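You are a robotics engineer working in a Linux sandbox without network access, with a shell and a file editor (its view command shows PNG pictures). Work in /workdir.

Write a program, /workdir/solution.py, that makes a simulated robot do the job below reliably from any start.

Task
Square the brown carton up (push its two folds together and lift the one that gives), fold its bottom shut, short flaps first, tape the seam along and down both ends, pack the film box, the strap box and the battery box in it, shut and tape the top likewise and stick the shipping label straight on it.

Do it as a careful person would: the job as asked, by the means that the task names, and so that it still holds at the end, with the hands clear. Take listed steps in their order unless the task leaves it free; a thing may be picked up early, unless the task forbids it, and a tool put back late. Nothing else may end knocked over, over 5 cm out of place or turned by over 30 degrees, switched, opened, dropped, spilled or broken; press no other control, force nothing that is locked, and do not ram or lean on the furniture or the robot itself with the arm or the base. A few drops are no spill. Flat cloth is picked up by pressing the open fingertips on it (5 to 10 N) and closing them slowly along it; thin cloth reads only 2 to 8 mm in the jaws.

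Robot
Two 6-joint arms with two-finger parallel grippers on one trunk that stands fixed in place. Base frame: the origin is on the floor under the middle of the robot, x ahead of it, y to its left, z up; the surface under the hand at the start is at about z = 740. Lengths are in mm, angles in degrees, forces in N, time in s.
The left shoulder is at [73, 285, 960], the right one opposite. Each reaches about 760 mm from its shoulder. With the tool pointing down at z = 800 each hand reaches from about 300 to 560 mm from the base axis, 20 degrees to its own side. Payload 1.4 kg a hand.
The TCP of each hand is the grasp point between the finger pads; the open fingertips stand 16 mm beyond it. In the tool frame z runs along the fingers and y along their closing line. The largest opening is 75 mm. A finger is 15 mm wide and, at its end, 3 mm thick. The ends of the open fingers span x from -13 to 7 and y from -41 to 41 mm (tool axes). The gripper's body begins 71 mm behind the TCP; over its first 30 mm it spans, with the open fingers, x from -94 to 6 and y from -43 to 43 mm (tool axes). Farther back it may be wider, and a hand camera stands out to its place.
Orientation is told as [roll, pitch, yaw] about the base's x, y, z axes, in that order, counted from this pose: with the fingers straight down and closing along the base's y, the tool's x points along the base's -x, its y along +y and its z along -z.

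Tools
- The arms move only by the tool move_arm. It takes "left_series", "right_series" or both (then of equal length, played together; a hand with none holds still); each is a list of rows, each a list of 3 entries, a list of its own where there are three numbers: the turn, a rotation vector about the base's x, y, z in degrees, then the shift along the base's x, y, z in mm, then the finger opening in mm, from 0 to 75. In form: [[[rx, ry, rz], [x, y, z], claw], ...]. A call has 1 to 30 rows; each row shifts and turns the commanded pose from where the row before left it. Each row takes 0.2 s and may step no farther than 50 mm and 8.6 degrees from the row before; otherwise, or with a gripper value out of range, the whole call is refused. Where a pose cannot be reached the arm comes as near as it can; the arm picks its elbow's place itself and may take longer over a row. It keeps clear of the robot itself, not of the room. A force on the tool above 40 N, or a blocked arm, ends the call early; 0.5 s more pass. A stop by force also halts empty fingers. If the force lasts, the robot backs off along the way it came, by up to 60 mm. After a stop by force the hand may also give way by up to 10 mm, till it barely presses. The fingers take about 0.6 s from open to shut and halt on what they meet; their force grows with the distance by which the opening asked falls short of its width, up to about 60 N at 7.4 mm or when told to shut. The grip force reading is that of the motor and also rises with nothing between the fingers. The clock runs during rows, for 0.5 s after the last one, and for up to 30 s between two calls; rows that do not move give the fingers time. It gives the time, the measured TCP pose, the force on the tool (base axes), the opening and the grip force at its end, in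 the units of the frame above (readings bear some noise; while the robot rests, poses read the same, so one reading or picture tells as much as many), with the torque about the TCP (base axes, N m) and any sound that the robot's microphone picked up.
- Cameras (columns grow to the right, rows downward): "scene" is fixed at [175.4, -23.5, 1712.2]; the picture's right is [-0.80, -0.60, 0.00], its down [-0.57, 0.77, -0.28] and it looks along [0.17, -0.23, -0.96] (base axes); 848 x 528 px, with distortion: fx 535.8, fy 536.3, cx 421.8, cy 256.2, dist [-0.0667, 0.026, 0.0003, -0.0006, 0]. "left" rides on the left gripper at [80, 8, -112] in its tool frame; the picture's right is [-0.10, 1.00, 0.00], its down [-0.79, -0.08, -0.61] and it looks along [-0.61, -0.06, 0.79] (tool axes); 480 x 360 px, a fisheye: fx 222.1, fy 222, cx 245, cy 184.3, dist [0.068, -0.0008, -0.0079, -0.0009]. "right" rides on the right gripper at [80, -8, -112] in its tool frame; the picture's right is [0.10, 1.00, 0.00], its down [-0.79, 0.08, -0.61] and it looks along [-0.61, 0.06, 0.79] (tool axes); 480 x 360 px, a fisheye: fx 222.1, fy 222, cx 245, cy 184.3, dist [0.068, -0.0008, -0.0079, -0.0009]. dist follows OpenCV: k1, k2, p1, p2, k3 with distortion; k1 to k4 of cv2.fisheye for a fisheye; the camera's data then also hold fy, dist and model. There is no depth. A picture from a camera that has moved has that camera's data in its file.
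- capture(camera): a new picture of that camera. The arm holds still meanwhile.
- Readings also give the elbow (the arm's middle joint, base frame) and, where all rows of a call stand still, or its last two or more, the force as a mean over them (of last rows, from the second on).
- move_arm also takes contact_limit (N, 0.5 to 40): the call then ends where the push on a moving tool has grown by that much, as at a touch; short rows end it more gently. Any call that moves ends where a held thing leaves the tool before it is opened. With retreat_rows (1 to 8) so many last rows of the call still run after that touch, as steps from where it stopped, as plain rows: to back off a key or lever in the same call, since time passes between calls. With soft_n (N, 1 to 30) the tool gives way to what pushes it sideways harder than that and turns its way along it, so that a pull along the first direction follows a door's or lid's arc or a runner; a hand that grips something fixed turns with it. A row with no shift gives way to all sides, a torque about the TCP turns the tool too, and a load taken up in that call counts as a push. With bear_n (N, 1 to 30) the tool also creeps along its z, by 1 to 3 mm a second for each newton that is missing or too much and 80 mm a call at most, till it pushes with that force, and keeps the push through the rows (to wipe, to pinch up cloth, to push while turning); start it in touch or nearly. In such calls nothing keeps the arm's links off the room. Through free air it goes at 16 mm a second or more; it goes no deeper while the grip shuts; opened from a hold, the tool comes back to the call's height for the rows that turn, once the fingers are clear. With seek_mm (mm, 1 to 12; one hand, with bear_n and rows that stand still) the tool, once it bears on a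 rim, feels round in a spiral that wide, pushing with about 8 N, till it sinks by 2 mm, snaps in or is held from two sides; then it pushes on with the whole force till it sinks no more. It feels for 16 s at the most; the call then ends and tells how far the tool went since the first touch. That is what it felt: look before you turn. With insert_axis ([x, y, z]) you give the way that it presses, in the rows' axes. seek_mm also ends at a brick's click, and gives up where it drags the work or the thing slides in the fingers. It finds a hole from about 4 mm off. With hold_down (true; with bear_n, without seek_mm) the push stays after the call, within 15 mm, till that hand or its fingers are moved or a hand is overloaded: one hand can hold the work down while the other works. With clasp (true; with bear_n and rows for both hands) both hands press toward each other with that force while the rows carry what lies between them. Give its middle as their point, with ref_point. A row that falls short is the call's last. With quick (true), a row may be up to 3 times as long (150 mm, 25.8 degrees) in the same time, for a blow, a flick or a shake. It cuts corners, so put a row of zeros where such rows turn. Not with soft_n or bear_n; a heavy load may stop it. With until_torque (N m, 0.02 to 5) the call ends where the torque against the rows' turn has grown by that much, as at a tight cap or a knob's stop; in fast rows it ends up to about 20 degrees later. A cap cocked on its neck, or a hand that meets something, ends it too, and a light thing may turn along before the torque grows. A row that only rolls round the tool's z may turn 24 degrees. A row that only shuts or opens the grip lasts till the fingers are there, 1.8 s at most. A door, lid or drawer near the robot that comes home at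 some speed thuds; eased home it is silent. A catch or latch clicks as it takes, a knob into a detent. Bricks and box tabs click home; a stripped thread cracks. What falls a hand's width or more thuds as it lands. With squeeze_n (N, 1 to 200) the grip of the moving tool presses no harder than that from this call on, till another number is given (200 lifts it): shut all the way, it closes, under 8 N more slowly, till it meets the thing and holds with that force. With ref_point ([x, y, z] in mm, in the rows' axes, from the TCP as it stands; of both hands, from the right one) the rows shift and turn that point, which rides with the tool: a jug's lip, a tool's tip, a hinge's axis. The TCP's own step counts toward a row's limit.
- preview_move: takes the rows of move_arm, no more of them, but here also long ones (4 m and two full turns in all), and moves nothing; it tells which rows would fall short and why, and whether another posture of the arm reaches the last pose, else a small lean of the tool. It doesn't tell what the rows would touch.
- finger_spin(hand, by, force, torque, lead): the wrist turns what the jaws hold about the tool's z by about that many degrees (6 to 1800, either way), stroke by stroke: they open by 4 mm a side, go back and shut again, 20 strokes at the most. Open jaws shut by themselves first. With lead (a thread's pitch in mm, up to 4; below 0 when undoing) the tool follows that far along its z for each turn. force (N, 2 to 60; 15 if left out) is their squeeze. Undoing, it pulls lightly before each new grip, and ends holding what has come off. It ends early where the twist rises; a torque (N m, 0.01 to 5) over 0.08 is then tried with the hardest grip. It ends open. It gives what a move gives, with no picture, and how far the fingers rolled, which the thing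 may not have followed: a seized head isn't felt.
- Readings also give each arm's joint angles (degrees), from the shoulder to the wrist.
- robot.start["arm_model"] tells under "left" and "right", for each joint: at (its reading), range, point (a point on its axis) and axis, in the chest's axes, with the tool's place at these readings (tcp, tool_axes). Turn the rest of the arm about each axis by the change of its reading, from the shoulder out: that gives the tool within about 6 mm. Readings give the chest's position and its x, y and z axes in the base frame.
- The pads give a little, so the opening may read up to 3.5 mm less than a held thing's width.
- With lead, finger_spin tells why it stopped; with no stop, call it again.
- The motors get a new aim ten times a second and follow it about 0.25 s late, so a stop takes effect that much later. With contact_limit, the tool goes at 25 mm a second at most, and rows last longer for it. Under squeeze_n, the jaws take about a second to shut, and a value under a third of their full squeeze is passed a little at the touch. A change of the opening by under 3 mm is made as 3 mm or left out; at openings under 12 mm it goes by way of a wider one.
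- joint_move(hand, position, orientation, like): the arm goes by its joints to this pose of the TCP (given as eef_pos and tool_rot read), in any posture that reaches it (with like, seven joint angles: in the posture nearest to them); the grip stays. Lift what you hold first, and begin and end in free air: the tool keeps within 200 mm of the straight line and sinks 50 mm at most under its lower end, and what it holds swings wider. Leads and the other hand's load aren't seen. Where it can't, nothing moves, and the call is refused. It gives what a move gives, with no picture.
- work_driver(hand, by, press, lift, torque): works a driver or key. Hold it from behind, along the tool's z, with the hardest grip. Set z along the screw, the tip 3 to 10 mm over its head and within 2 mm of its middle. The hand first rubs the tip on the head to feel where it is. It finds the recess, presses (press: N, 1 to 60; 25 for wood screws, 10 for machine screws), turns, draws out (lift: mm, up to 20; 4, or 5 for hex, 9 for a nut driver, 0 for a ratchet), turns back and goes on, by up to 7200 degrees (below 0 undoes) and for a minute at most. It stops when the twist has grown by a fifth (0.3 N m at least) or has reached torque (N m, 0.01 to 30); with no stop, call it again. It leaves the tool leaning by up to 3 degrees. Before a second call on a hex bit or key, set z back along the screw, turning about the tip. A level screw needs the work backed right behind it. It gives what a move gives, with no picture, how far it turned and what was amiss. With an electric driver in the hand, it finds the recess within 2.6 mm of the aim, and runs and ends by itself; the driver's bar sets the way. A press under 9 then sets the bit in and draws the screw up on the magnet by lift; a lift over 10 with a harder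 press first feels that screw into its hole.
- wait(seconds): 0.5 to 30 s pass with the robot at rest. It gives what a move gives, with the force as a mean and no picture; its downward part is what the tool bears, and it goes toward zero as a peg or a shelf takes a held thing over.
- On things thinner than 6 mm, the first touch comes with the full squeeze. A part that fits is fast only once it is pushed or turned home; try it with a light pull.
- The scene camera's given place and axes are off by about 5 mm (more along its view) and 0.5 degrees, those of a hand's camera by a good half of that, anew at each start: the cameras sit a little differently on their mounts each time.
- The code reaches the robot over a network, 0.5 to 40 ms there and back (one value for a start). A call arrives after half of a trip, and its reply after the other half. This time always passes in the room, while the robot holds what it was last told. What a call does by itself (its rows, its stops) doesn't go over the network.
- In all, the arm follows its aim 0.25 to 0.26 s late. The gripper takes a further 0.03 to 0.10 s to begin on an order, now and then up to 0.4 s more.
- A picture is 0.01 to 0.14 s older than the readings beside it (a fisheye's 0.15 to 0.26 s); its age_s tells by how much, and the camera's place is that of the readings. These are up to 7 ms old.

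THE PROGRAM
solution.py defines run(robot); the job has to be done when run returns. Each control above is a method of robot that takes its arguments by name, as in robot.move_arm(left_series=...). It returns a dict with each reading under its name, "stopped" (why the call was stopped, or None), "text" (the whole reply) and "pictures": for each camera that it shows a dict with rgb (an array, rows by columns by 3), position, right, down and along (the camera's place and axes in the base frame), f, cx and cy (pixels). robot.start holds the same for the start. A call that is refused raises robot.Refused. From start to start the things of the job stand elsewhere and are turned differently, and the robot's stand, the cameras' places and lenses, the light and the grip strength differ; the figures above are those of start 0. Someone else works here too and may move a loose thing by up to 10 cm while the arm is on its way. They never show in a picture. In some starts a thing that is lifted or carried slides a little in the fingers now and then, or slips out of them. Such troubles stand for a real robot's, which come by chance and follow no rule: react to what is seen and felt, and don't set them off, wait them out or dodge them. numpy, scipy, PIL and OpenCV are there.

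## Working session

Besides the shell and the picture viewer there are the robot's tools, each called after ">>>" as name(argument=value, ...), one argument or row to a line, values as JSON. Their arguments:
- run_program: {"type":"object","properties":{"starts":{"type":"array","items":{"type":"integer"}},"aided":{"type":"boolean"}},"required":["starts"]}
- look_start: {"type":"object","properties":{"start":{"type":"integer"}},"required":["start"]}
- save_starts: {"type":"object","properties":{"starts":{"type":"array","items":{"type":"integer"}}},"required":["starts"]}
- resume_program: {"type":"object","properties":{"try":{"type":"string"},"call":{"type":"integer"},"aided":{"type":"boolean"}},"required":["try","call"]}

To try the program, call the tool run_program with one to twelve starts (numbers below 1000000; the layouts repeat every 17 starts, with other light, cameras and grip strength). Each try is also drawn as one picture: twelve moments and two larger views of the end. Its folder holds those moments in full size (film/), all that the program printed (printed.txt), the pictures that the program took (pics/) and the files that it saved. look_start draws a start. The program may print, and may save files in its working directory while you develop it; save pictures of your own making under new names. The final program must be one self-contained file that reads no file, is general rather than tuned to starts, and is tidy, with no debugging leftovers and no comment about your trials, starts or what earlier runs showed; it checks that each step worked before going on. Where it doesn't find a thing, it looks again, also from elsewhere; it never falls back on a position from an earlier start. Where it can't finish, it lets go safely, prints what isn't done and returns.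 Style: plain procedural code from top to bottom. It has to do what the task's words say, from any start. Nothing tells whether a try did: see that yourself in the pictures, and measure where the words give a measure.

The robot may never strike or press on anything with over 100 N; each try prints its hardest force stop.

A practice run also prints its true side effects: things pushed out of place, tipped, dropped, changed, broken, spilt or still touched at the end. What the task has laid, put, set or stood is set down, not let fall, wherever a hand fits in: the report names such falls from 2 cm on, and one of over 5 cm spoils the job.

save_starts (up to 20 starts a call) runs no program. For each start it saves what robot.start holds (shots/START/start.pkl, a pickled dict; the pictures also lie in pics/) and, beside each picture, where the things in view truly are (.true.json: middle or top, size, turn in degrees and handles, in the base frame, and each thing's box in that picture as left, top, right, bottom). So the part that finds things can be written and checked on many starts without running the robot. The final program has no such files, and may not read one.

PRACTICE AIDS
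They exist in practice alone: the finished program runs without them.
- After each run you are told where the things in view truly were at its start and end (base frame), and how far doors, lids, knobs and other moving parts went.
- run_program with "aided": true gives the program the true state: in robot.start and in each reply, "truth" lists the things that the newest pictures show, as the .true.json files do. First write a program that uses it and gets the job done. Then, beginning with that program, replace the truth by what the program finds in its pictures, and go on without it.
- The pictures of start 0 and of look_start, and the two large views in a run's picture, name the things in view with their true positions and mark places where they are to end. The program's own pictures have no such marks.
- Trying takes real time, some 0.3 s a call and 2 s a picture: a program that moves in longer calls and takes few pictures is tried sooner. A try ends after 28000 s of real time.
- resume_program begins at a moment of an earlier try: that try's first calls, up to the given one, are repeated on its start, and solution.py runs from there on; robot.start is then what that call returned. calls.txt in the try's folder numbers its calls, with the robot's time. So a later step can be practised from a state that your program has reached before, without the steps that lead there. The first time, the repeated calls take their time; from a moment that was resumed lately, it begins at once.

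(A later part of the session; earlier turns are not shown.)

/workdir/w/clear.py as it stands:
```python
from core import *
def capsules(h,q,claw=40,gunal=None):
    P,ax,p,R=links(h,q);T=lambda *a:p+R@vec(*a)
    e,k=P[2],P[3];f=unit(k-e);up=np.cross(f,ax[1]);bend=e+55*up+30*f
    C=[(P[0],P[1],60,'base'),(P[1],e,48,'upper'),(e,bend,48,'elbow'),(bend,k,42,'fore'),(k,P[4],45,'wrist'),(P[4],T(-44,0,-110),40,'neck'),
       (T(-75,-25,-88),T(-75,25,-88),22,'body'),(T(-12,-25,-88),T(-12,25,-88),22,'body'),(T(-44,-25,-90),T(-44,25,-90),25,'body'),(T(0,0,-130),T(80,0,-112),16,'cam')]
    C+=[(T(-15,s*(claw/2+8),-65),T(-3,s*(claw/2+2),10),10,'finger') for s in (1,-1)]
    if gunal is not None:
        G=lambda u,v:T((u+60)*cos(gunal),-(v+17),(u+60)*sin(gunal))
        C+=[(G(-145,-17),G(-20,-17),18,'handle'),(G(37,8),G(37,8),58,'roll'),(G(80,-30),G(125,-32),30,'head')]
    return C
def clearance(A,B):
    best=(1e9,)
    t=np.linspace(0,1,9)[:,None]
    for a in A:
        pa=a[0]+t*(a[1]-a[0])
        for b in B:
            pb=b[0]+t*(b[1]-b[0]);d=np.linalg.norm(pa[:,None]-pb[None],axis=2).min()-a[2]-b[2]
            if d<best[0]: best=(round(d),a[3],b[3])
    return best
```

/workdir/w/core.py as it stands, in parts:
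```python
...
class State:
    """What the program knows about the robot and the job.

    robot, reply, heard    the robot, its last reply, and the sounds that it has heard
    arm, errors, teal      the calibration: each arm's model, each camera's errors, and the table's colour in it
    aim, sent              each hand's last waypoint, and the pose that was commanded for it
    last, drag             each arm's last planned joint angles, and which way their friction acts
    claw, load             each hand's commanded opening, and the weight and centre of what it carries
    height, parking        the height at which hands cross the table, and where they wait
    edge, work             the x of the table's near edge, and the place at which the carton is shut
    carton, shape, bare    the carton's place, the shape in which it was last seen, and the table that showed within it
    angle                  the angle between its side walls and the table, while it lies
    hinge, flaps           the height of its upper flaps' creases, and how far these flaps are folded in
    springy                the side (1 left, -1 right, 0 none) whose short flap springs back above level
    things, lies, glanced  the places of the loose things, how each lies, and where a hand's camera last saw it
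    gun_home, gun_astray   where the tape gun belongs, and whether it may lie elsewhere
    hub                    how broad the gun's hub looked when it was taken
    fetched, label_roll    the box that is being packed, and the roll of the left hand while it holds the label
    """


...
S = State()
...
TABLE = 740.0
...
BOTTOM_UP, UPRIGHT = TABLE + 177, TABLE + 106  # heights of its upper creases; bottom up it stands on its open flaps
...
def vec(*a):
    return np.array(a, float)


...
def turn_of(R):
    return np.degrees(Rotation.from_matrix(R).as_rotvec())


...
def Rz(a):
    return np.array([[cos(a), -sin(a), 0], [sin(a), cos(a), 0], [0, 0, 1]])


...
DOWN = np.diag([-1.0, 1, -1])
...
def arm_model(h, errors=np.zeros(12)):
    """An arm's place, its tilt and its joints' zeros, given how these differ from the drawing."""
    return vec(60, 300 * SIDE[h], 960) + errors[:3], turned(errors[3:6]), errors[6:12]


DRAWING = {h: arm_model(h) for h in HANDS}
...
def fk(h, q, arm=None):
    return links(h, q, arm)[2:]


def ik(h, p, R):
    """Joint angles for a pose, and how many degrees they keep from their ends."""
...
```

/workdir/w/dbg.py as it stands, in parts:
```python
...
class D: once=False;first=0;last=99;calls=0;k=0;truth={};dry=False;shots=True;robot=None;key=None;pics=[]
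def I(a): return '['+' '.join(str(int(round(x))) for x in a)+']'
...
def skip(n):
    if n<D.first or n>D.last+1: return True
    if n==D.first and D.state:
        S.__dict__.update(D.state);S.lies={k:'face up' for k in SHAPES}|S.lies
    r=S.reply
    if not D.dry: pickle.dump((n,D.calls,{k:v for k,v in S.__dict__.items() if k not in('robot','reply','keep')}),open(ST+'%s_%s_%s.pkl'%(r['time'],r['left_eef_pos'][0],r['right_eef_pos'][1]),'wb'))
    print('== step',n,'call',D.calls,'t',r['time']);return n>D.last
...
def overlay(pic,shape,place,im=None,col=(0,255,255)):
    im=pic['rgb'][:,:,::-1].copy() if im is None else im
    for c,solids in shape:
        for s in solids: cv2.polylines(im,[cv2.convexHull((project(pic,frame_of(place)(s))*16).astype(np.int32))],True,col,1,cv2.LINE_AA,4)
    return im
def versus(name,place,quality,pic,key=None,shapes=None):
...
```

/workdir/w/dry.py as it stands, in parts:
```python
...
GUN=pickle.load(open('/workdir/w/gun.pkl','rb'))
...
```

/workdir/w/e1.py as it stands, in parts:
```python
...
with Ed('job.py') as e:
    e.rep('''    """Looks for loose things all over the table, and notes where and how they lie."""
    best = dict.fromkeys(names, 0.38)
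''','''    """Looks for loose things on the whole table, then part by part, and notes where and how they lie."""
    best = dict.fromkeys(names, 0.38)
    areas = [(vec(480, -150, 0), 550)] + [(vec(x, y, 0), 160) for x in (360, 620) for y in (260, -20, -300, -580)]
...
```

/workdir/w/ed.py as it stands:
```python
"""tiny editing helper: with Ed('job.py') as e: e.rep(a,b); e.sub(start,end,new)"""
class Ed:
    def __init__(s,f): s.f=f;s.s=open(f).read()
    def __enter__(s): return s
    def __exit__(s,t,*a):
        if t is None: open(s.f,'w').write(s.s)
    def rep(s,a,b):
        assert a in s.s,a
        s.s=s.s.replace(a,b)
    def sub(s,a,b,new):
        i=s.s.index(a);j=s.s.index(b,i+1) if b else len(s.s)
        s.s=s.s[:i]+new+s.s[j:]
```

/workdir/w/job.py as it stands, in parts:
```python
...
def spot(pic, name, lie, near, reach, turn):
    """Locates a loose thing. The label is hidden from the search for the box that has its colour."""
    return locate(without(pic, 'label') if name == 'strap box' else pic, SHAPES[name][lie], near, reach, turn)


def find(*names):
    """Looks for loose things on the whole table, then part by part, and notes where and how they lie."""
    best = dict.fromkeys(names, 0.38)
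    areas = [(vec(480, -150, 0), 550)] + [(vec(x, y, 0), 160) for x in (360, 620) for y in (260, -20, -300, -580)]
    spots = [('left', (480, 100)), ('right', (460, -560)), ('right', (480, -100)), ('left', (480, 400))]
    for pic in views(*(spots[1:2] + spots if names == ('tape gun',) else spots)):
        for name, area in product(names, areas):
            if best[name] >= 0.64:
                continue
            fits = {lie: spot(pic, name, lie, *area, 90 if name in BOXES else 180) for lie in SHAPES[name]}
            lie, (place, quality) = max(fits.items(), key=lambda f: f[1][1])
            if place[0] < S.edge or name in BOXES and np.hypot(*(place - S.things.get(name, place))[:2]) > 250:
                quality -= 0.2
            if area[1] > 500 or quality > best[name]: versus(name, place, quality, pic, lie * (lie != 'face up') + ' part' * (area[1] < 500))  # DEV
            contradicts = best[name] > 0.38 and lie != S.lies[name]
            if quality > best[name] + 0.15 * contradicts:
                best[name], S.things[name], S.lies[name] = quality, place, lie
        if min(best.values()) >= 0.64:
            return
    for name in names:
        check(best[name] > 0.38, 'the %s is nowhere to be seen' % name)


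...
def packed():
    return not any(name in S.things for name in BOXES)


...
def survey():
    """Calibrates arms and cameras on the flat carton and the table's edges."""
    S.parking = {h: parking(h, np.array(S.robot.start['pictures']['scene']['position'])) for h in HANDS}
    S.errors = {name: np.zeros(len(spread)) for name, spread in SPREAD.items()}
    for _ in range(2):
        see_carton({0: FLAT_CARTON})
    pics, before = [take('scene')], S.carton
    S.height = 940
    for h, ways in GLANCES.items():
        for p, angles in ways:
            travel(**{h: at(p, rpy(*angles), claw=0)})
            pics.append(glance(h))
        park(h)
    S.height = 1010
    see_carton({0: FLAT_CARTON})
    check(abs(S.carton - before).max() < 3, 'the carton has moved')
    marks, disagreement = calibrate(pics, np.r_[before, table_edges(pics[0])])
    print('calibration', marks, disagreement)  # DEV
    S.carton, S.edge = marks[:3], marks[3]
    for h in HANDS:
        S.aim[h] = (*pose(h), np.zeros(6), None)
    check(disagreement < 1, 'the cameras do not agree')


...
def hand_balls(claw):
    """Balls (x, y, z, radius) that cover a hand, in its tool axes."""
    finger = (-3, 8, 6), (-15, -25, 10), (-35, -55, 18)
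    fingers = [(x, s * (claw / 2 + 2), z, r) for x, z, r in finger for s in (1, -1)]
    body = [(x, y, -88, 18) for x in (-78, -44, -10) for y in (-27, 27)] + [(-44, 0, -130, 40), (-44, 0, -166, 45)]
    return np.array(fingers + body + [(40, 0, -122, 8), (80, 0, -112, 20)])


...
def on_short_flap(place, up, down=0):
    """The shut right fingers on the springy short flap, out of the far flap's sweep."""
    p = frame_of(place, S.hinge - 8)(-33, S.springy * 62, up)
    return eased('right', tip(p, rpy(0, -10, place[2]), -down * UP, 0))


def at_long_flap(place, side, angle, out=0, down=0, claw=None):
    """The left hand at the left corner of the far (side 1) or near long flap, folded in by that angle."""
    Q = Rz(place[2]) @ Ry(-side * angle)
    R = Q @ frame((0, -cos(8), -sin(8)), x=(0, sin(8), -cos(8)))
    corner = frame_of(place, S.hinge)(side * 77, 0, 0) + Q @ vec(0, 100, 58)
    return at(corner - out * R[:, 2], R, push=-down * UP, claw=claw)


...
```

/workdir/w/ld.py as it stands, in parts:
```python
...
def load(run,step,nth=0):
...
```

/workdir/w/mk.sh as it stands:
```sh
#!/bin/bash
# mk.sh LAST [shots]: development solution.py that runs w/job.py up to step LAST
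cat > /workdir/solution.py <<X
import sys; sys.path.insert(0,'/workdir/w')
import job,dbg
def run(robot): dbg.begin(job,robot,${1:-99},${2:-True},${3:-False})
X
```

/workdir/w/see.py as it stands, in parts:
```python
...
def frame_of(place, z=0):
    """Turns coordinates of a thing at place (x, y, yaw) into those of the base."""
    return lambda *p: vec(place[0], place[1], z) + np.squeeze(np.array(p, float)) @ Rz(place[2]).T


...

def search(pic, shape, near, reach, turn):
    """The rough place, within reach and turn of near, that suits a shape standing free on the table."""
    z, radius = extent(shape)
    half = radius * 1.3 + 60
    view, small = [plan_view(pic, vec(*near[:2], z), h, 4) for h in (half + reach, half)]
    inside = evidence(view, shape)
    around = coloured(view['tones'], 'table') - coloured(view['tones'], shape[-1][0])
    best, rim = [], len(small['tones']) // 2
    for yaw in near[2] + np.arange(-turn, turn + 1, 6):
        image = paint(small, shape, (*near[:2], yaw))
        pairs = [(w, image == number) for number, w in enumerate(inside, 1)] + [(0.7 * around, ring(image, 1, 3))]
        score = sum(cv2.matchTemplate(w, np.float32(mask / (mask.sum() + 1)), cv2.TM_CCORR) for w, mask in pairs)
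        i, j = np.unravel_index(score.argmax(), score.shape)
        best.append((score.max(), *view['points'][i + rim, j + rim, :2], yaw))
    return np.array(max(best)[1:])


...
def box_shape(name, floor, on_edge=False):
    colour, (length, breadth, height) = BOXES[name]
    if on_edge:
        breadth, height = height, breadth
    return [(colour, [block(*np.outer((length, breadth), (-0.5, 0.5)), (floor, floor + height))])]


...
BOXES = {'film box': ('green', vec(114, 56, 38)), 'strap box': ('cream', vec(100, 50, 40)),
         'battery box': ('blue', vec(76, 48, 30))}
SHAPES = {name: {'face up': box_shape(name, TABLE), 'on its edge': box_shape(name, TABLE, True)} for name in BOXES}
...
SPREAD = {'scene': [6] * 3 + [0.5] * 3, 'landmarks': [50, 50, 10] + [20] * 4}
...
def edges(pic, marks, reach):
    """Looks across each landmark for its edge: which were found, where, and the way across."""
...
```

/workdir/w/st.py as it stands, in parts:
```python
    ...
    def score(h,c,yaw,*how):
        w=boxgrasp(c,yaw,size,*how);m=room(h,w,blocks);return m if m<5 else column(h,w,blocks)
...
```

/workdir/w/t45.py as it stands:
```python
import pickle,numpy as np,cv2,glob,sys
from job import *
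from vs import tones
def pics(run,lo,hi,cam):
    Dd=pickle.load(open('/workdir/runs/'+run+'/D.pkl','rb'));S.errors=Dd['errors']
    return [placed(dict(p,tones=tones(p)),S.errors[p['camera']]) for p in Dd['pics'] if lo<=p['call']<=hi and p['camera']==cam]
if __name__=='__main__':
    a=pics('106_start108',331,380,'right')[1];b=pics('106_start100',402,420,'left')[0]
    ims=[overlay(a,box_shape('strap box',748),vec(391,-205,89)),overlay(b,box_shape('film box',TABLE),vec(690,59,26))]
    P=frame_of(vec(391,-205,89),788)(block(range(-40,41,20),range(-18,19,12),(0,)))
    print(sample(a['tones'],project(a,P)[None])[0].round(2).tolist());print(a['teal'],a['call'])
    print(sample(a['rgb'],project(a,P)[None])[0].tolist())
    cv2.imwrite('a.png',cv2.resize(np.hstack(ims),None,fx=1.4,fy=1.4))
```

```bash
cd /workdir/w; python3 - <<'E'
from ed import Ed
with Ed('job.py') as e:
    e.rep('''    """Looks for loose things on the whole table, then part by part, and notes where and how they lie."""
    best = dict.fromkeys(names, 0.38)
    areas = [(vec(480, -150, 0), 550)] + [(vec(x, y, 0), 160) for x in (360, 620) for y in (260, -20, -300, -580)]
''','''    """Looks for loose things all over the table, and notes where and how they lie.
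    A hand's camera sees them best right below it, so it looks there first."""
    best = dict.fromkeys(names, 0.38)
''')
    e.rep('''        for name, area in product(names, areas):
''','''        below = [] if pic['camera'] == 'scene' else [(pic['position'] * (1, 1, 0), 280)]
        for name, area in product(names, below + [(vec(480, -150, 0), 550)]):
''')
    e.rep("if area[1] > 500 or quality > best[name]: versus(name, place, quality, pic, lie * (lie != 'face up') + ' part' * (area[1] < 500))","versus(name, place, quality, pic, lie * (lie != 'face up') + ' below' * (area[1] < 500))")
E
cat > t83.py <<'E'
from t45 import *
import time,re
from multiprocessing import Pool
TN={'label':'shipping label','tape gun':'red tape gun'}
def one(run):
    log=open(f'/workdir/runs/{run}/log.txt').read()
    try: ps=[p for cam in ('left','right') for p in pics(run,52,9999,cam)]
    except Exception as x: return []
    ps=[p for p in ps if abs(fk(p['camera'],p['joints'],arm_model(p['camera']))[0][2]-1070)<25]
    m=re.search(r'see label \w+ \[(-?\d+) (-?\d+) (-?\d+)\]',log)
    if not m: return []
    S.things={'label':vec(*map(float,m.groups()))};S.lies={'label':'face up'}
    out=[]
    for p in ps[:7]:
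        for n in SHAPES:
            t=p['truth'].get(TN.get(n,n));r=[]
            for a in ((p['position']*(1,1,0),280),(vec(480,-150,0),550)):
                pl,q=spot(p,n,'face up',*a,90 if n in BOXES else 180)
                r.append((round(float(q),2),int(np.linalg.norm(pl[:2]-t['centre'][:2])) if t else -1,I(pl)))
            out.append((run,p['camera'],p['call'],n,r))
    return out
if __name__=='__main__':
    A=sum(Pool(2).map(one,[r.split('/')[-1] for r in sorted(glob.glob('/workdir/runs/11[1237]_*'))]),[])
    pickle.dump(A,open('t83.pkl','wb'))
    for n in SHAPES:
        B=[a for a in A if a[3]==n]
        print(n,len(B),[(sum(0<=a[4][k][1]<35 and a[4][k][0]>0.64 for a in B),sum(0<=a[4][k][1]<35 and a[4][k][0]>0.38 for a in B)) for k in (0,1)])
        print('  wrong',[(a[0][-3:],a[1][0],a[2],k,*a[4][k]) for a in B for k in (0,) if a[4][k][0]>0.45 and not 0<=a[4][k][1]<35][:14])
E
OMP_NUM_THREADS=1 timeout 570 python3 t83.py
```

```text
film box 146 [(13, 19), (33, 44)]
  wrong []
strap box 146 [(29, 32), (24, 27)]
  wrong [('209', 'l', 559, 0, 0.51, 539, '[505 351 -16]'), ('209', 'l', 568, 0, 0.48, 542, '[505 354 -17]'), ('209', 'l', 783, 0, 0.58, -1, '[505 348 -11]'), ('212', 'l', 481, 0, 0.66, 375, '[241 164 44]'), ('212', 'l', 490, 0, 0.66, 381, '[240 170 41]'), ('212', 'l', 719, 0, 0.63, -1, '[241 166 62]'), ('213', 'l', 444, 0, 0.5, 613, '[-187 -34 -81]'), ('213', 'l', 491, 0, 0.62, 612, '[-194 -54 49]'), ('213', 'l', 740, 0, 0.5, -1, '[-184 -60 48]'), ('214', 'l', 147, 0, 0.71, 289, '[265 184 32]'), ('214', 'l', 530, 0, 0.65, 517, '[266 177 34]'), ('214', 'l', 577, 0, 0.6, 514, '[284 179 87]'), ('214', 'l', 603, 0, 0.73, 387, '[265 187 34]'), ('214', 'l', 612, 0, 0.6, 384, '[263 183 36]')]
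battery box 146 [(36, 39), (36, 55)]
  wrong []
label 146 [(17, 17), (82, 102)]
  wrong []
tape gun 146 [(5, 5), (6, 6)]
  wrong [('213', 'r', 440, 0, 0.61, -1, '[359 -507 13]'), ('213', 'r', 487, 0, 0.64, -1, '[360 -508 13]'), ('215', 'r', 133, 0, 0.78, -1, '[459 -511 12]'), ('215', 'r', 138, 0, 0.76, -1, '[458 -512 12]'), ('215', 'r', 427, 0, 0.78, -1, '[463 -503 22]'), ('215', 'r', 469, 0, 0.77, -1, '[462 -503 21]'), ('215', 'r', 474, 0, 0.77, -1, '[462 -503 21]'), ('215', 'r', 699, 0, 0.76, -1, '[466 -502 13]'), ('218', 'r', 434, 0, 0.61, -1, '[386 -485 11]'), ('218', 'r', 476, 0, 0.63, -1, '[386 -484 11]'), ('218', 'r', 501, 0, 0.62, -1, '[385 -483 10]'), ('245', 'r', 112, 0, 0.54, -1, '[418 -512 15]')]
```

```bash
cd /workdir/w; cat > t80.py <<'E'
from t45 import *
ims=[]
A=pickle.load(open('t83.pkl','rb'))
for k,call,pl in (('214',147,vec(265,184,32)),('212',481,vec(241,164,44)),('209',783,vec(505,348,-11))):
    run=[a[0] for a in A if a[0][-3:]==k and a[2]==call][0]
    p=pics(run,call,call,'left')[0];print(run,[l for l in open(f'/workdir/runs/{run}/log.txt') if l.startswith('calibration')])
    ims.append(overlay(p,box_shape('strap box',TABLE),pl))
cv2.imwrite('a.png',np.hstack(ims))
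E
python3 t80.py
```

```text
112_start214 ['calibration [ 533.  -252.1  -12.   338.  1031.2 -879.2  314.7] 0.2024465318118362\n']
112_start212 ['calibration [ 472.1 -158.1   -1.3  297.9  994.6 -829.   366.7] 0.2582603155157117\n']
112_start209 ['calibration [ 358.7 -219.7   12.   199.3  894.5 -875.3  318.5] 0.23531242308820033\n']
```

View /workdir/w/a.png

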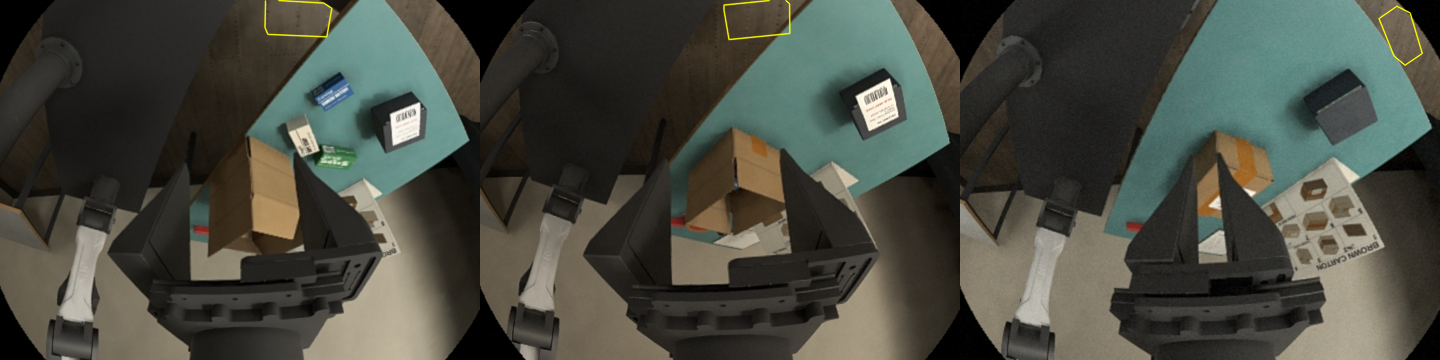

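```bash
cd /workdir/w; grep -h "^calibration" ../runs/1[01]*/log.txt | python3 -c "
import sys,re,numpy as np
M=np.array([[float(x) for x in re.search(r'\[(.*)\]',l)[1].split()] for l in sys.stdin]);print(len(M))
print(sorted((M[:,4]-M[:,3]).round().astype(int).tolist()));print(sorted((M[:,6]-M[:,5]).round().astype(int).tolist()))
print(M[M[:,6]-M[:,5]<1170][:,3:].round())
"
```

```text
78
[592, 692, 692, 693, 693, 693, 693, 693, 693, 694, 694, 694, 694, 694, 694, 694, 694, 694, 694, 694, 694, 694, 695, 695, 695, 695, 695, 695, 695, 695, 695, 695, 695, 695, 695, 695, 695, 696, 696, 696, 696, 696, 696, 696, 696, 696, 696, 696, 696, 696, 696, 696, 696, 696, 696, 696, 696, 696, 696, 696, 696, 696, 697, 697, 697, 697, 697, 697, 697, 698, 698, 698, 698, 698, 698, 698, 698, 699]
[1190, 1191, 1191, 1191, 1191, 1191, 1191, 1191, 1192, 1192, 1192, 1192, 1192, 1192, 1192, 1193, 1193, 1193, 1193, 1193, 1193, 1193, 1193, 1193, 1193, 1193, 1193, 1193, 1194, 1194, 1194, 1194, 1194, 1194, 1194, 1194, 1194, 1194, 1194, 1194, 1194, 1194, 1194, 1194, 1195, 1195, 1195, 1195, 1195, 1195, 1195, 1195, 1195, 1195, 1195, 1195, 1195, 1196, 1196, 1196, 1196, 1196, 1196, 1196, 1196, 1196, 1196, 1197, 1197, 1198, 1198, 1198, 1198, 1198, 1198, 1199, 1199, 1200]
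[]
```

```bash
cd /workdir/w; python3 - <<'E'
from ed import Ed
with Ed('see.py') as e:
    e.rep('''def search(pic, shape, near, reach, turn):''','''def on_table(P):
    near, far, right, left = S.edges
    return (near < P[..., 0]) & (P[..., 0] < far) & (right < P[..., 1]) & (P[..., 1] < left)


def search(pic, shape, near, reach, turn):''')
    e.rep('''    best, rim = [], len(small['tones']) // 2
''','''    best, rim = [], len(small['tones']) // 2
    middles = view['points'][rim:-rim, rim:-rim]
''')
    e.rep('''        i, j = np.unravel_index(score.argmax(), score.shape)
        best.append((score.max(), *view['points'][i + rim, j + rim, :2], yaw))
''','''        score[~on_table(middles)] -= 9
        best.append((score.max(), *middles[np.unravel_index(score.argmax(), score.shape)][:2], yaw))
''')
with Ed('job.py') as e:
    e.rep("if place[0] < S.edge or name in BOXES","if not on_table(place) or name in BOXES")
    e.rep("S.carton, S.edge = marks[:3], marks[3]","S.carton, S.edges = marks[:3], marks[3:]")
    e.s=e.s.replace("S.edge ","S.edges[0] ").replace("S.edge,","S.edges[0],")
    e.rep("    S.errors = {name: np.zeros(len(spread)) for name, spread in SPREAD.items()}\n","    S.errors = {name: np.zeros(len(spread)) for name, spread in SPREAD.items()}\n    S.edges = vec(-np.inf, np.inf, -np.inf, np.inf)\n")
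with Ed('core.py') as e:
    e.rep("    edge, work             the x of the table's near edge, and the place at which the carton is shut","    edges, work            the table's near, far, right and left edge, and the place at which the carton is shut")
with Ed('dbg.py') as e:
    e.rep("S.lies={k:'face up' for k in SHAPES}|S.lies","S.lies={k:'face up' for k in SHAPES}|S.lies;S.edges=D.state['edges'] if 'edges' in D.state else vec(S.edge,S.edge+695,-900,420)")
E
grep -n "S\.edge\b\|S.edges\|on_table" job.py see.py ld.py dry*.py 2>/dev/null | cut -c1-170; cat ld.py; cat dry4.sh
```

```text
job.py:85:            if not on_table(place) or name in BOXES and np.hypot(*(place - S.things.get(name, place))[:2]) > 250:
job.py:176:    S.edges = vec(-np.inf, np.inf, -np.inf, np.inf)
job.py:191:    S.carton, S.edges = marks[:3], marks[3:]
job.py:280:    x = np.clip(S.edges[0] + 270, 420, 445)
job.py:535:        free = min(room(lying[None], 50, 'tape gun'), lying[0] - S.edges[0], 15)
job.py:950:    on_table = [x for x in range(400, 451, 10) if S.edges[0] + 90 < x < max(S.edges[0] + 245, 401)]
job.py:951:    return max((vec(x, y, 0) for x in on_table for y in range(-180, -330, -10)), key=merit)
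job.py:988:    grid = product(range(int(max(S.edges[0] + 60, 270)), int(S.edges[0] + 330), 30), range(-480, 181, 30), range(0, 180, 30))
see.py:131:def on_table(P):
see.py:132:    near, far, right, left = S.edges
see.py:149:        score[~on_table(middles)] -= 9
dry.py:40:    S.carton=np.r_[(vec(*c['top'])+Rz(c['yaw']+90)@vec(45,0,0))[:2],c['yaw']+90];S.edge=GUN[K][0]-214
dry2.py:40:    S.carton=np.r_[(vec(*c['top'])+Rz(c['yaw']+90)@vec(45,0,0))[:2],c['yaw']+90];S.edge=GUN[K][0]-214
import re,os,pickle,glob
from job import *
def load(run,step,nth=0):
    t=open('/workdir/runs/'+run+'/log.txt').read()
    call,tm=re.findall(r'== step %d call (\d+) t ([\d.]+)'%step,t)[nth]
    mt=os.path.getmtime('/workdir/runs/'+run+'/log.txt')
    for f in sorted(glob.glob('st3/'+tm+'_*'),key=lambda f:abs(os.path.getmtime(f)-mt)):
        n,c,st=pickle.load(open(f,'rb'))
        if n==step and c==int(call):
            S.__dict__.update(st);return True
    return False
#!/bin/bash
# dry4.sh "a b" "c d": two dry runs side by side
sed 's#/tmp/dry#/tmp/dry2#g' dry.py > dry2.py
python3 dry.py $1 > /tmp/d1.txt 2>&1 & python3 dry2.py $2 > /tmp/d2.txt 2>&1; wait; cat /tmp/d1.txt /tmp/d2.txt
```

```bash
cd /workdir/w; python3 - <<'E'
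from ed import Ed
with Ed('job.py') as e:
    e.rep("    on_table = [x for x in range(400, 451, 10)","    distances = [x for x in range(400, 451, 10)")
    e.rep("for x in on_table for y","for x in distances for y")
    e.rep("    grid = product(range(int(max(S.edges[0] + 60, 270)), int(S.edges[0] + 330), 30), range(-480, 181, 30), range(0, 180, 30))\n","    near = int(S.edges[0])\n    grid = product(range(max(near + 60, 270), near + 330, 30), range(-480, 181, 30), range(0, 180, 30))\n")
with Ed('ld.py') as e: e.rep("S.__dict__.update(st);return True","S.__dict__.update(st);S.edges=st['edges'] if 'edges' in st else vec(S.edge,S.edge+695,-900,420);return True")
with Ed('dry.py') as e: e.rep("S.edge=GUN[K][0]-214","S.edges=vec(GUN[K][0]-214,GUN[K][0]+481,-900,420)")
with Ed('t83.py') as e:
    e.rep("    out=[]\n","    out=[];S.edges=vec(*map(float,re.search(r'calibration \\[(.*)\\]',log)[1].split()))[3:]\n")
    e.rep("r.append((round(float(q),2)","r.append((round(float(q-0.2*(not on_table(pl))),2)")
    e.rep("for k in (0,) if","for k in (0,1) if n!='tape gun' if")
E
cat dry.py | head -70; OMP_NUM_THREADS=1 timeout 500 python3 t83.py
```

```text
"""dry run of job.py on an ideal robot with ideal sight. usage: dry.py [layouts]"""
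import sys,os,io,pickle;sys.path.insert(0,'/workdir/w')
import job,dbg,core;from job import *
from lib import R2rpy
from lay import L
from clear import capsules,clearance
import traceback,hashlib;H=hashlib.md5()
os.makedirs('/tmp/dry',exist_ok=True);os.chdir('/tmp/dry')
GUN=pickle.load(open('/workdir/w/gun.pkl','rb'))
class Robot:
    Refused=ValueError
    def __init__(s,k): s.start=pickle.load(open(f'/workdir/shots/{k}/start.pkl','rb'));s.r=dict(s.start);s.P={h:(np.array(s.r[h+'_eef_pos']),rpy(*s.r[h+'_tool_rot'])) for h in HANDS}
    def rep(s): return dict(s.r,stopped=None,text='heard: rip')
    def move_arm(s,**k):
        H.update(repr([np.round(np.r_[r[0],r[1],r[2]]+1e-5,2).tolist() for h in HANDS for r in k.get(h+'_series',[])]).encode())
        for h in HANDS:
            if h+'_series' in k:
                rows=k[h+'_series'];assert 0<len(rows)<=30
                for a,b,c in rows: assert np.linalg.norm(a)<=8.6*(3 if k.get('quick') else 1) and np.linalg.norm(b)<=50*(3 if k.get('quick') else 1) and 0<=c<=75,(a,b,c)
                p,R=S.aim[h][:2];q=ik(h,p,R)[0];s.r[h+'_eef_pos']=p.tolist();s.r[h+'_tool_rot']=R2rpy(R).tolist();s.r[h+'_width']=rows[-1][2];s.r[h+'_joint angles']=np.insert(q,2,0).tolist()
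        for i in range(len(rows)):
            for h in HANDS:
                if h+'_series' in k: a,b,c=k[h+'_series'][i];s.P[h]=(s.P[h][0]+b,turned(a)@s.P[h][1])
            for h in HANDS:
                c=s.P[h][0]+s.P[h][1]@vec(80,0,-112)
                if h+'_series' in k and c[0]<197 and abs(c[1])<330 and c[2]<1000:
                    f=[f for f in traceback.extract_stack() if f.filename.endswith('job.py')][-1];print('GAP',f.name+':'+str(f.lineno)+h[0],round(c[0])-200,'trunk',f'{c[1]:.0f},{c[2]:.0f}')
            if np.linalg.norm(s.P['left'][0]-s.P['right'][0])<450 and (i%2 or i==len(rows)-1):
                g=clearance(*[capsules(h,ik(h,*s.P[h])[0],S.claw[h]) for h in HANDS])
                if g[0]<int(os.environ.get('G',45)):
                    f=[f for f in traceback.extract_stack() if f.filename.endswith('job.py')][-1];print('GAP',f.name+':'+str(f.lineno),*g)
        for h in HANDS:
            d=np.linalg.norm(s.P[h][0]-S.aim[h][0])
            if h+'_series' in k and len(rows)<30 and d>int(os.environ.get('LAG',999)):
                f=[f for f in traceback.extract_stack() if f.filename.endswith('job.py')][-1];print('GAP',f.name+':'+str(f.lineno)+h[0],-round(d),'lag','')
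        s.r['time']+=.5+.2*len(rows);return s.rep()
    def wait(s,seconds): s.r['time']+=seconds;return s.rep()
def survey():
    T=L[K];c=T['brown carton inside'];S.errors={};S.parking={h:(100*SIDE[h],260) for h in HANDS}
    S.carton=np.r_[(vec(*c['top'])+Rz(c['yaw']+90)@vec(45,0,0))[:2],c['yaw']+90];S.edges=vec(GUN[K][0]-214,GUN[K][0]+481,-900,420)
    S.things={n:vec(*T[n]['centre'][:2],T[n]['yaw']) for n in BOXES};S.things['tape gun']=vec(*GUN[K],10)
    t=T['shipping label'];S.things['label']=vec(*t['centre'][:2],t['yaw']+90);park();S.gun_home=S.things['tape gun'];S.lies={k:'face up' for k in SHAPES}
def see_carton(shapes):
    park();f=sys._getframe(1);n=f.f_code.co_name
    if n=='square_up': return 90 if N.get(('fold',K)) else 0
    if len(shapes)==2: N[n]=N.get(n,-1)+1;return list(shapes)[N[n]%2]
    return list(shapes)[0]
N={}
job.STEPS[0]=('',survey);job.STEPS[1]=('',park);job.see_carton=see_carton;job.find=lambda *n:(park(),n==('tape gun',) and S.claw['right']==60 and S.things.update({'tape gun':sys._getframe(2).f_locals['goal']}) if n==('tape gun',) and sys._getframe(1).f_lineno and N.get('moved') else 0);job.still_there=lambda h,n:True;job.show=lambda *a:0
_f=job.fold_over;job.fold_over=lambda p:(_f(p),N.update({('fold',K):1}))
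job.see_label=lambda near,*a:(travel(right=eased('right', at(frame_of(S.carton)(32, -70, 1010), rpy(0, 0, S.carton[2] + 90), claw=75))),near)[1];job.take=lambda c:0;job.spot=lambda *a:(0,0)
_s=job.shift_gun
def _sg(goal):
    def fnd(*n):
        park()
        if N.get('c'): S.things['tape gun']=goal
        N['c']=1
    o=job.find;job.find=fnd;N['c']=0
    _s(goal);job.find=o
job.shift_gun=_sg
job.approach=travel;job.width=lambda h:0 if S.gun_astray==False and sys._getframe(1).f_code.co_name=='fetch_label' else 60 if h=='right' or S.hinge>900 or not job.packed() else 20;job.hub_breadth=lambda:100;job.is_packed=lambda n:True;import itertools;C=itertools.count(2,2);job.unwound=lambda:next(C);C2=itertools.cycle([False,True]);job.snapped=lambda:next(C2)
for n in ('holds','label_lies'): setattr(job,n,lambda *a,**k:True)
job.pivot=lambda *a:0;_l=itertools.cycle(['bottom up','on its side','upright']);_fs=job.feel_stance
def _feel():
    c=S.carton;k=next(_l);o=job.lag;n=itertools.count(1);job.lag=lambda h:vec(0,0,20*(next(n)=={'bottom up':1,'on its side':2,'upright':3}[k]))
    if k!='on its side': S.carton=c+(35,0,0)
    r=_fs();job.lag=o;return r
job.feel_stance=_feel
dbg.D.dry=True;out=sys.stdout
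for K in map(int,sys.argv[1:]) if sys.argv[1:] else range(17):
film box 146 [(13, 19), (33, 44)]
  wrong []
strap box 146 [(33, 36), (24, 27)]
  wrong [('201', 'r', 202, 1, 0.48, 530, '[655 -275 -21]'), ('206', 'r', 441, 1, 0.46, 490, '[852 -140 -30]'), ('208', 'l', 981, 1, 0.47, -1, '[696 -276 -27]'), ('208', 'r', 276, 1, 0.5, 528, '[718 -244 -25]'), ('208', 'r', 284, 1, 0.47, 530, '[723 -242 -27]'), ('209', 'l', 559, 1, 0.48, 435, '[800 -25 36]'), ('209', 'l', 568, 1, 0.46, 431, '[794 -22 34]'), ('209', 'r', 501, 1, 0.7, 492, '[744 6 21]'), ('209', 'r', 530, 1, 0.59, 503, '[756 9 13]'), ('212', 'l', 481, 0, 0.55, 574, '[502 389 -1]'), ('212', 'l', 481, 1, 0.46, 386, '[760 -34 27]'), ('212', 'l', 490, 0, 0.47, 576, '[501 391 -3]'), ('212', 'l', 490, 1, 0.54, 385, '[757 -30 21]'), ('212', 'l', 719, 0, 0.57, -1, '[500 389 0]')]
battery box 146 [(36, 39), (36, 55)]
  wrong []
label 146 [(29, 29), (86, 106)]
  wrong [('206', 'l', 698, 1, 0.46, 482, '[767 -541 12]'), ('213', 'l', 740, 1, 0.59, 368, '[634 -510 0]')]
tape gun 146 [(5, 5), (6, 6)]
  wrong []
```

```bash
cd /workdir/w; python3 - <<'E'
from ed import Ed
with Ed('job.py') as e:
    e.rep("            if not on_table(place) or name in BOXES and np.hypot","            if name in BOXES and np.hypot")
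    e.rep("            if quality > best[name] + 0.15 * contradicts:","            if on_table(place) and quality > best[name] + 0.15 * contradicts:")
E
sed -n 70,100p dry.py; cat > t84.py <<'E'
from job import *
from clear import capsules,clearance
S.arm=dict(DRAWING);S.hinge=UPRIGHT
for c in (vec(400,-180,0),vec(450,-180,8),vec(430,-260,-8),vec(400,-330,0),vec(465,-160,0),vec(385,-165,-8)):
  for S.springy in (1,-1):
    o=[]
    for up in (0,110):
        w=on_short_flap(c,up);qr,m=ik('right',*w[:2])
        g=min(clearance(capsules('left',ik('left',*at_long_flap(c,1,a,out)[:2])[0],60),capsules('right',qr,0))[0] for a in (0,35,55,80) for out in (0,60))
        o+=[round(m),round(g),I(turn_of(w[1]@DOWN))]
    w=on_short_flap(c,0);b=hand_balls(0);P=(w[0]+b[:,:3]@w[1].T-frame_of(c,S.hinge)(0,0,0))@Rz(c[2])
    far=(np.hypot(P[:,0]-77,P[:,2])-77-b[:,3]).min();near=(np.hypot(P[:,0]+75,np.maximum(P[:,2]-77,0))-b[:,3]).min()
    print(I(c),S.springy,o,round(far),round(near))
E
python3 t84.py
```

```text
for K in map(int,sys.argv[1:]) if sys.argv[1:] else range(17):
    try: dbg.begin(job,Robot(K))
    finally: sys.stdout=out
    step='';o=[];cnt={};G={}
    for l in open('log.txt'):
        l=l.strip()
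        if l.startswith('=='): step=l.split()[2]
        elif l.startswith('UNREACH'):
            k=(step,l.split()[1]);cnt[k]=cnt.get(k,0)+1
            if cnt[k]==1: o.append('\n     '+step+l[7:])
        elif l.startswith('GAP'):
            w=l.split();k=(step,w[1]);G[k]=min(G.get(k,(99,)),(int(w[2]),w[3],w[-1]))
        elif not l.startswith(tuple(os.environ.get('X','heard,clasp,direct,relay,END,roller,The,stance').split(','))): o.append(l[:90])
    print(K,H.hexdigest()[:8],*o[:int(os.environ.get('N',14))],*[f'\n     GAP {k[0]} {k[1]} {g[0]} {g[1]}/{g[2]}' for k,g in G.items() if int(k[0])<16 or int(k[0])>22 or not os.environ.get('B')])
[400 -180 0] 1 [45, 19, '[0 -10 0]', 21, 70, '[0 -10 0]'] 16 21
[400 -180 0] -1 [49, 105, '[0 -10 0]', 25, 153, '[0 -10 0]'] 16 21
[450 -180 8] 1 [42, 19, '[1 -10 8]', 19, 70, '[1 -10 8]'] 16 21
[450 -180 8] -1 [45, 105, '[1 -10 8]', 21, 153, '[1 -10 8]'] 16 21
[430 -260 -8] 1 [45, 19, '[-1 -10 -8]', 21, 70, '[-1 -10 -8]'] 16 21
[430 -260 -8] -1 [48, 105, '[-1 -10 -8]', 24, 153, '[-1 -10 -8]'] 16 21
[400 -330 0] 1 [50, 19, '[0 -10 0]', 25, 70, '[0 -10 0]'] 16 21
[400 -330 0] -1 [49, 105, '[0 -10 0]', 24, 153, '[0 -10 0]'] 16 21
[465 -160 0] 1 [37, 19, '[0 -10 0]', 13, 70, '[0 -10 0]'] 16 21
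[465 -160 0] -1 [44, 105, '[0 -10 0]', 20, 153, '[0 -10 0]'] 16 21
[385 -165 -8] 1 [43, 19, '[-1 -10 -8]', 19, 70, '[-1 -10 -8]'] 16 21
[385 -165 -8] -1 [50, 105, '[-1 -10 -8]', 24, 153, '[-1 -10 -8]'] 16 21
```

```bash
cd /workdir/w; sed -i 's/S.springy \* 62/S.springy * 56/' job.py; python3 t84.py | head -2; B=1 timeout 500 ./dry4.sh "3" "9" | cut -c1-220 | head -20; ./mk.sh 99 True False
```

```text
[400 -180 0] 1 [45, 21, '[0 -10 0]', 21, 72, '[0 -10 0]'] 16 21
[400 -180 0] -1 [49, 100, '[0 -10 0]', 24, 148, '[0 -10 0]'] 16 21
3 2c9fd301 squaring place [ 445. -170.    0.] lean 26 work place [ 430. -180.    0.] bent 121 right 121 Trying to fold the short bottom flaps: they do not go down far enough. bent 121 right 121 Trying to fold the short b
9 21485606 squaring place [ 420. -130.   10.] lean 26 work place [ 400. -180.    0.] bent 121 left 121 Trying to fold the short bottom flaps: they do not go down far enough. bent 121 left 121 Trying to fold the short bot
     GAP 2 fold_over:331l -15 trunk/193,995 
     GAP 3 stand_up:380r -21 trunk/-147,997
```

```bash
cd /workdir/w; python3 - <<'E'
from ed import Ed
with Ed('dry.py') as e:
    e.rep("else 60 if h=='right' or S.hinge>900 or not job.packed() else 20;","else (40 if h=='right' and job.packed() else 20) if 'fold_short_flaps' in (sys._getframe(1).f_code.co_name,sys._getframe(2).f_code.co_name) else 60;")
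E
timeout 500 ./dry4.sh "3" "9" | cut -c1-220 | head -30
```

```text
Traceback (most recent call last):
  File "/workdir/w/dry.py", line 71, in <module>
    try: dbg.begin(job,Robot(K))
         ~~~~~~~~~^^^^^^^^^^^^^^
  File "/workdir/w/dbg.py", line 26, in begin
    try: job.run(Counted(robot))
         ~~~~~~~^^^^^^^^^^^^^^^^
  File "/workdir/w/job.py", line 1263, in run
    step(*arguments)
    ~~~~^^^^^^^^^^^^
  File "/workdir/w/job.py", line 1161, in fetch_label
    check(locate(take('scene'), sheet, S.things['label'], 40, 24)[1] < 0.4, 'it is still on the feeder')
          ~~~~~~^^^^^^^^^^^^^^^^^^^^^^^^^^^^^^^^^^^^^^^^^^^^^^^^^
  File "/workdir/w/see.py", line 179, in locate
    return fit(pic, shape, search(pic, shape, near, reach, turn))
                           ~~~~~~^^^^^^^^^^^^^^^^^^^^^^^^^^^^^^^
  File "/workdir/w/see.py", line 140, in search
    view, small = [plan_view(pic, vec(*near[:2], z), h, 4) for h in (half + reach, half)]
                   ~~~~~~~~~^^^^^^^^^^^^^^^^^^^^^^^^^^^^^^
  File "/workdir/w/see.py", line 98, in plan_view
    return dict(tones=sample(pic['tones'], project(pic, P)), points=P, eye=pic['position'], step=step)
                             ~~~^^^^^^^^^
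TypeError: 'int' object is not subscriptable
Traceback (most recent call last):
  File "/workdir/w/dry2.py", line 71, in <module>
    try: dbg.begin(job,Robot(K))
         ~~~~~~~~~^^^^^^^^^^^^^^
  File "/workdir/w/dbg.py", line 26, in begin
    try: job.run(Counted(robot))
         ~~~~~~~^^^^^^^^^^^^^^^^
```

```bash
cd /workdir/w; sed -i 's/job.spot=lambda \*a:(0,0)/job.spot=job.locate=lambda *a:(0,0)/' dry.py; timeout 500 ./dry4.sh "3" "9" | cut -c1-200 | grep -v "GAP [0-9] \|GAP 1[0-5]" | head -20; cat ../solution.py
```

```text
3 4b72b2ca squaring place [ 445. -170.    0.] lean 26 work place [ 430. -180.    0.] bent 151 right 151 PARKLAG left [0 0 0] bent 132 right 151 label (-90, 15) 8
9 279a3b98 squaring place [ 420. -130.   10.] lean 26 work place [ 400. -180.    0.] bent 151 left 151 PARKLAG left [0 0 0] bent 132 right 151 label (90, 30) 0 
import sys; sys.path.insert(0,'/workdir/w')
import job,dbg
def run(robot): dbg.begin(job,robot,99,True,False)
```

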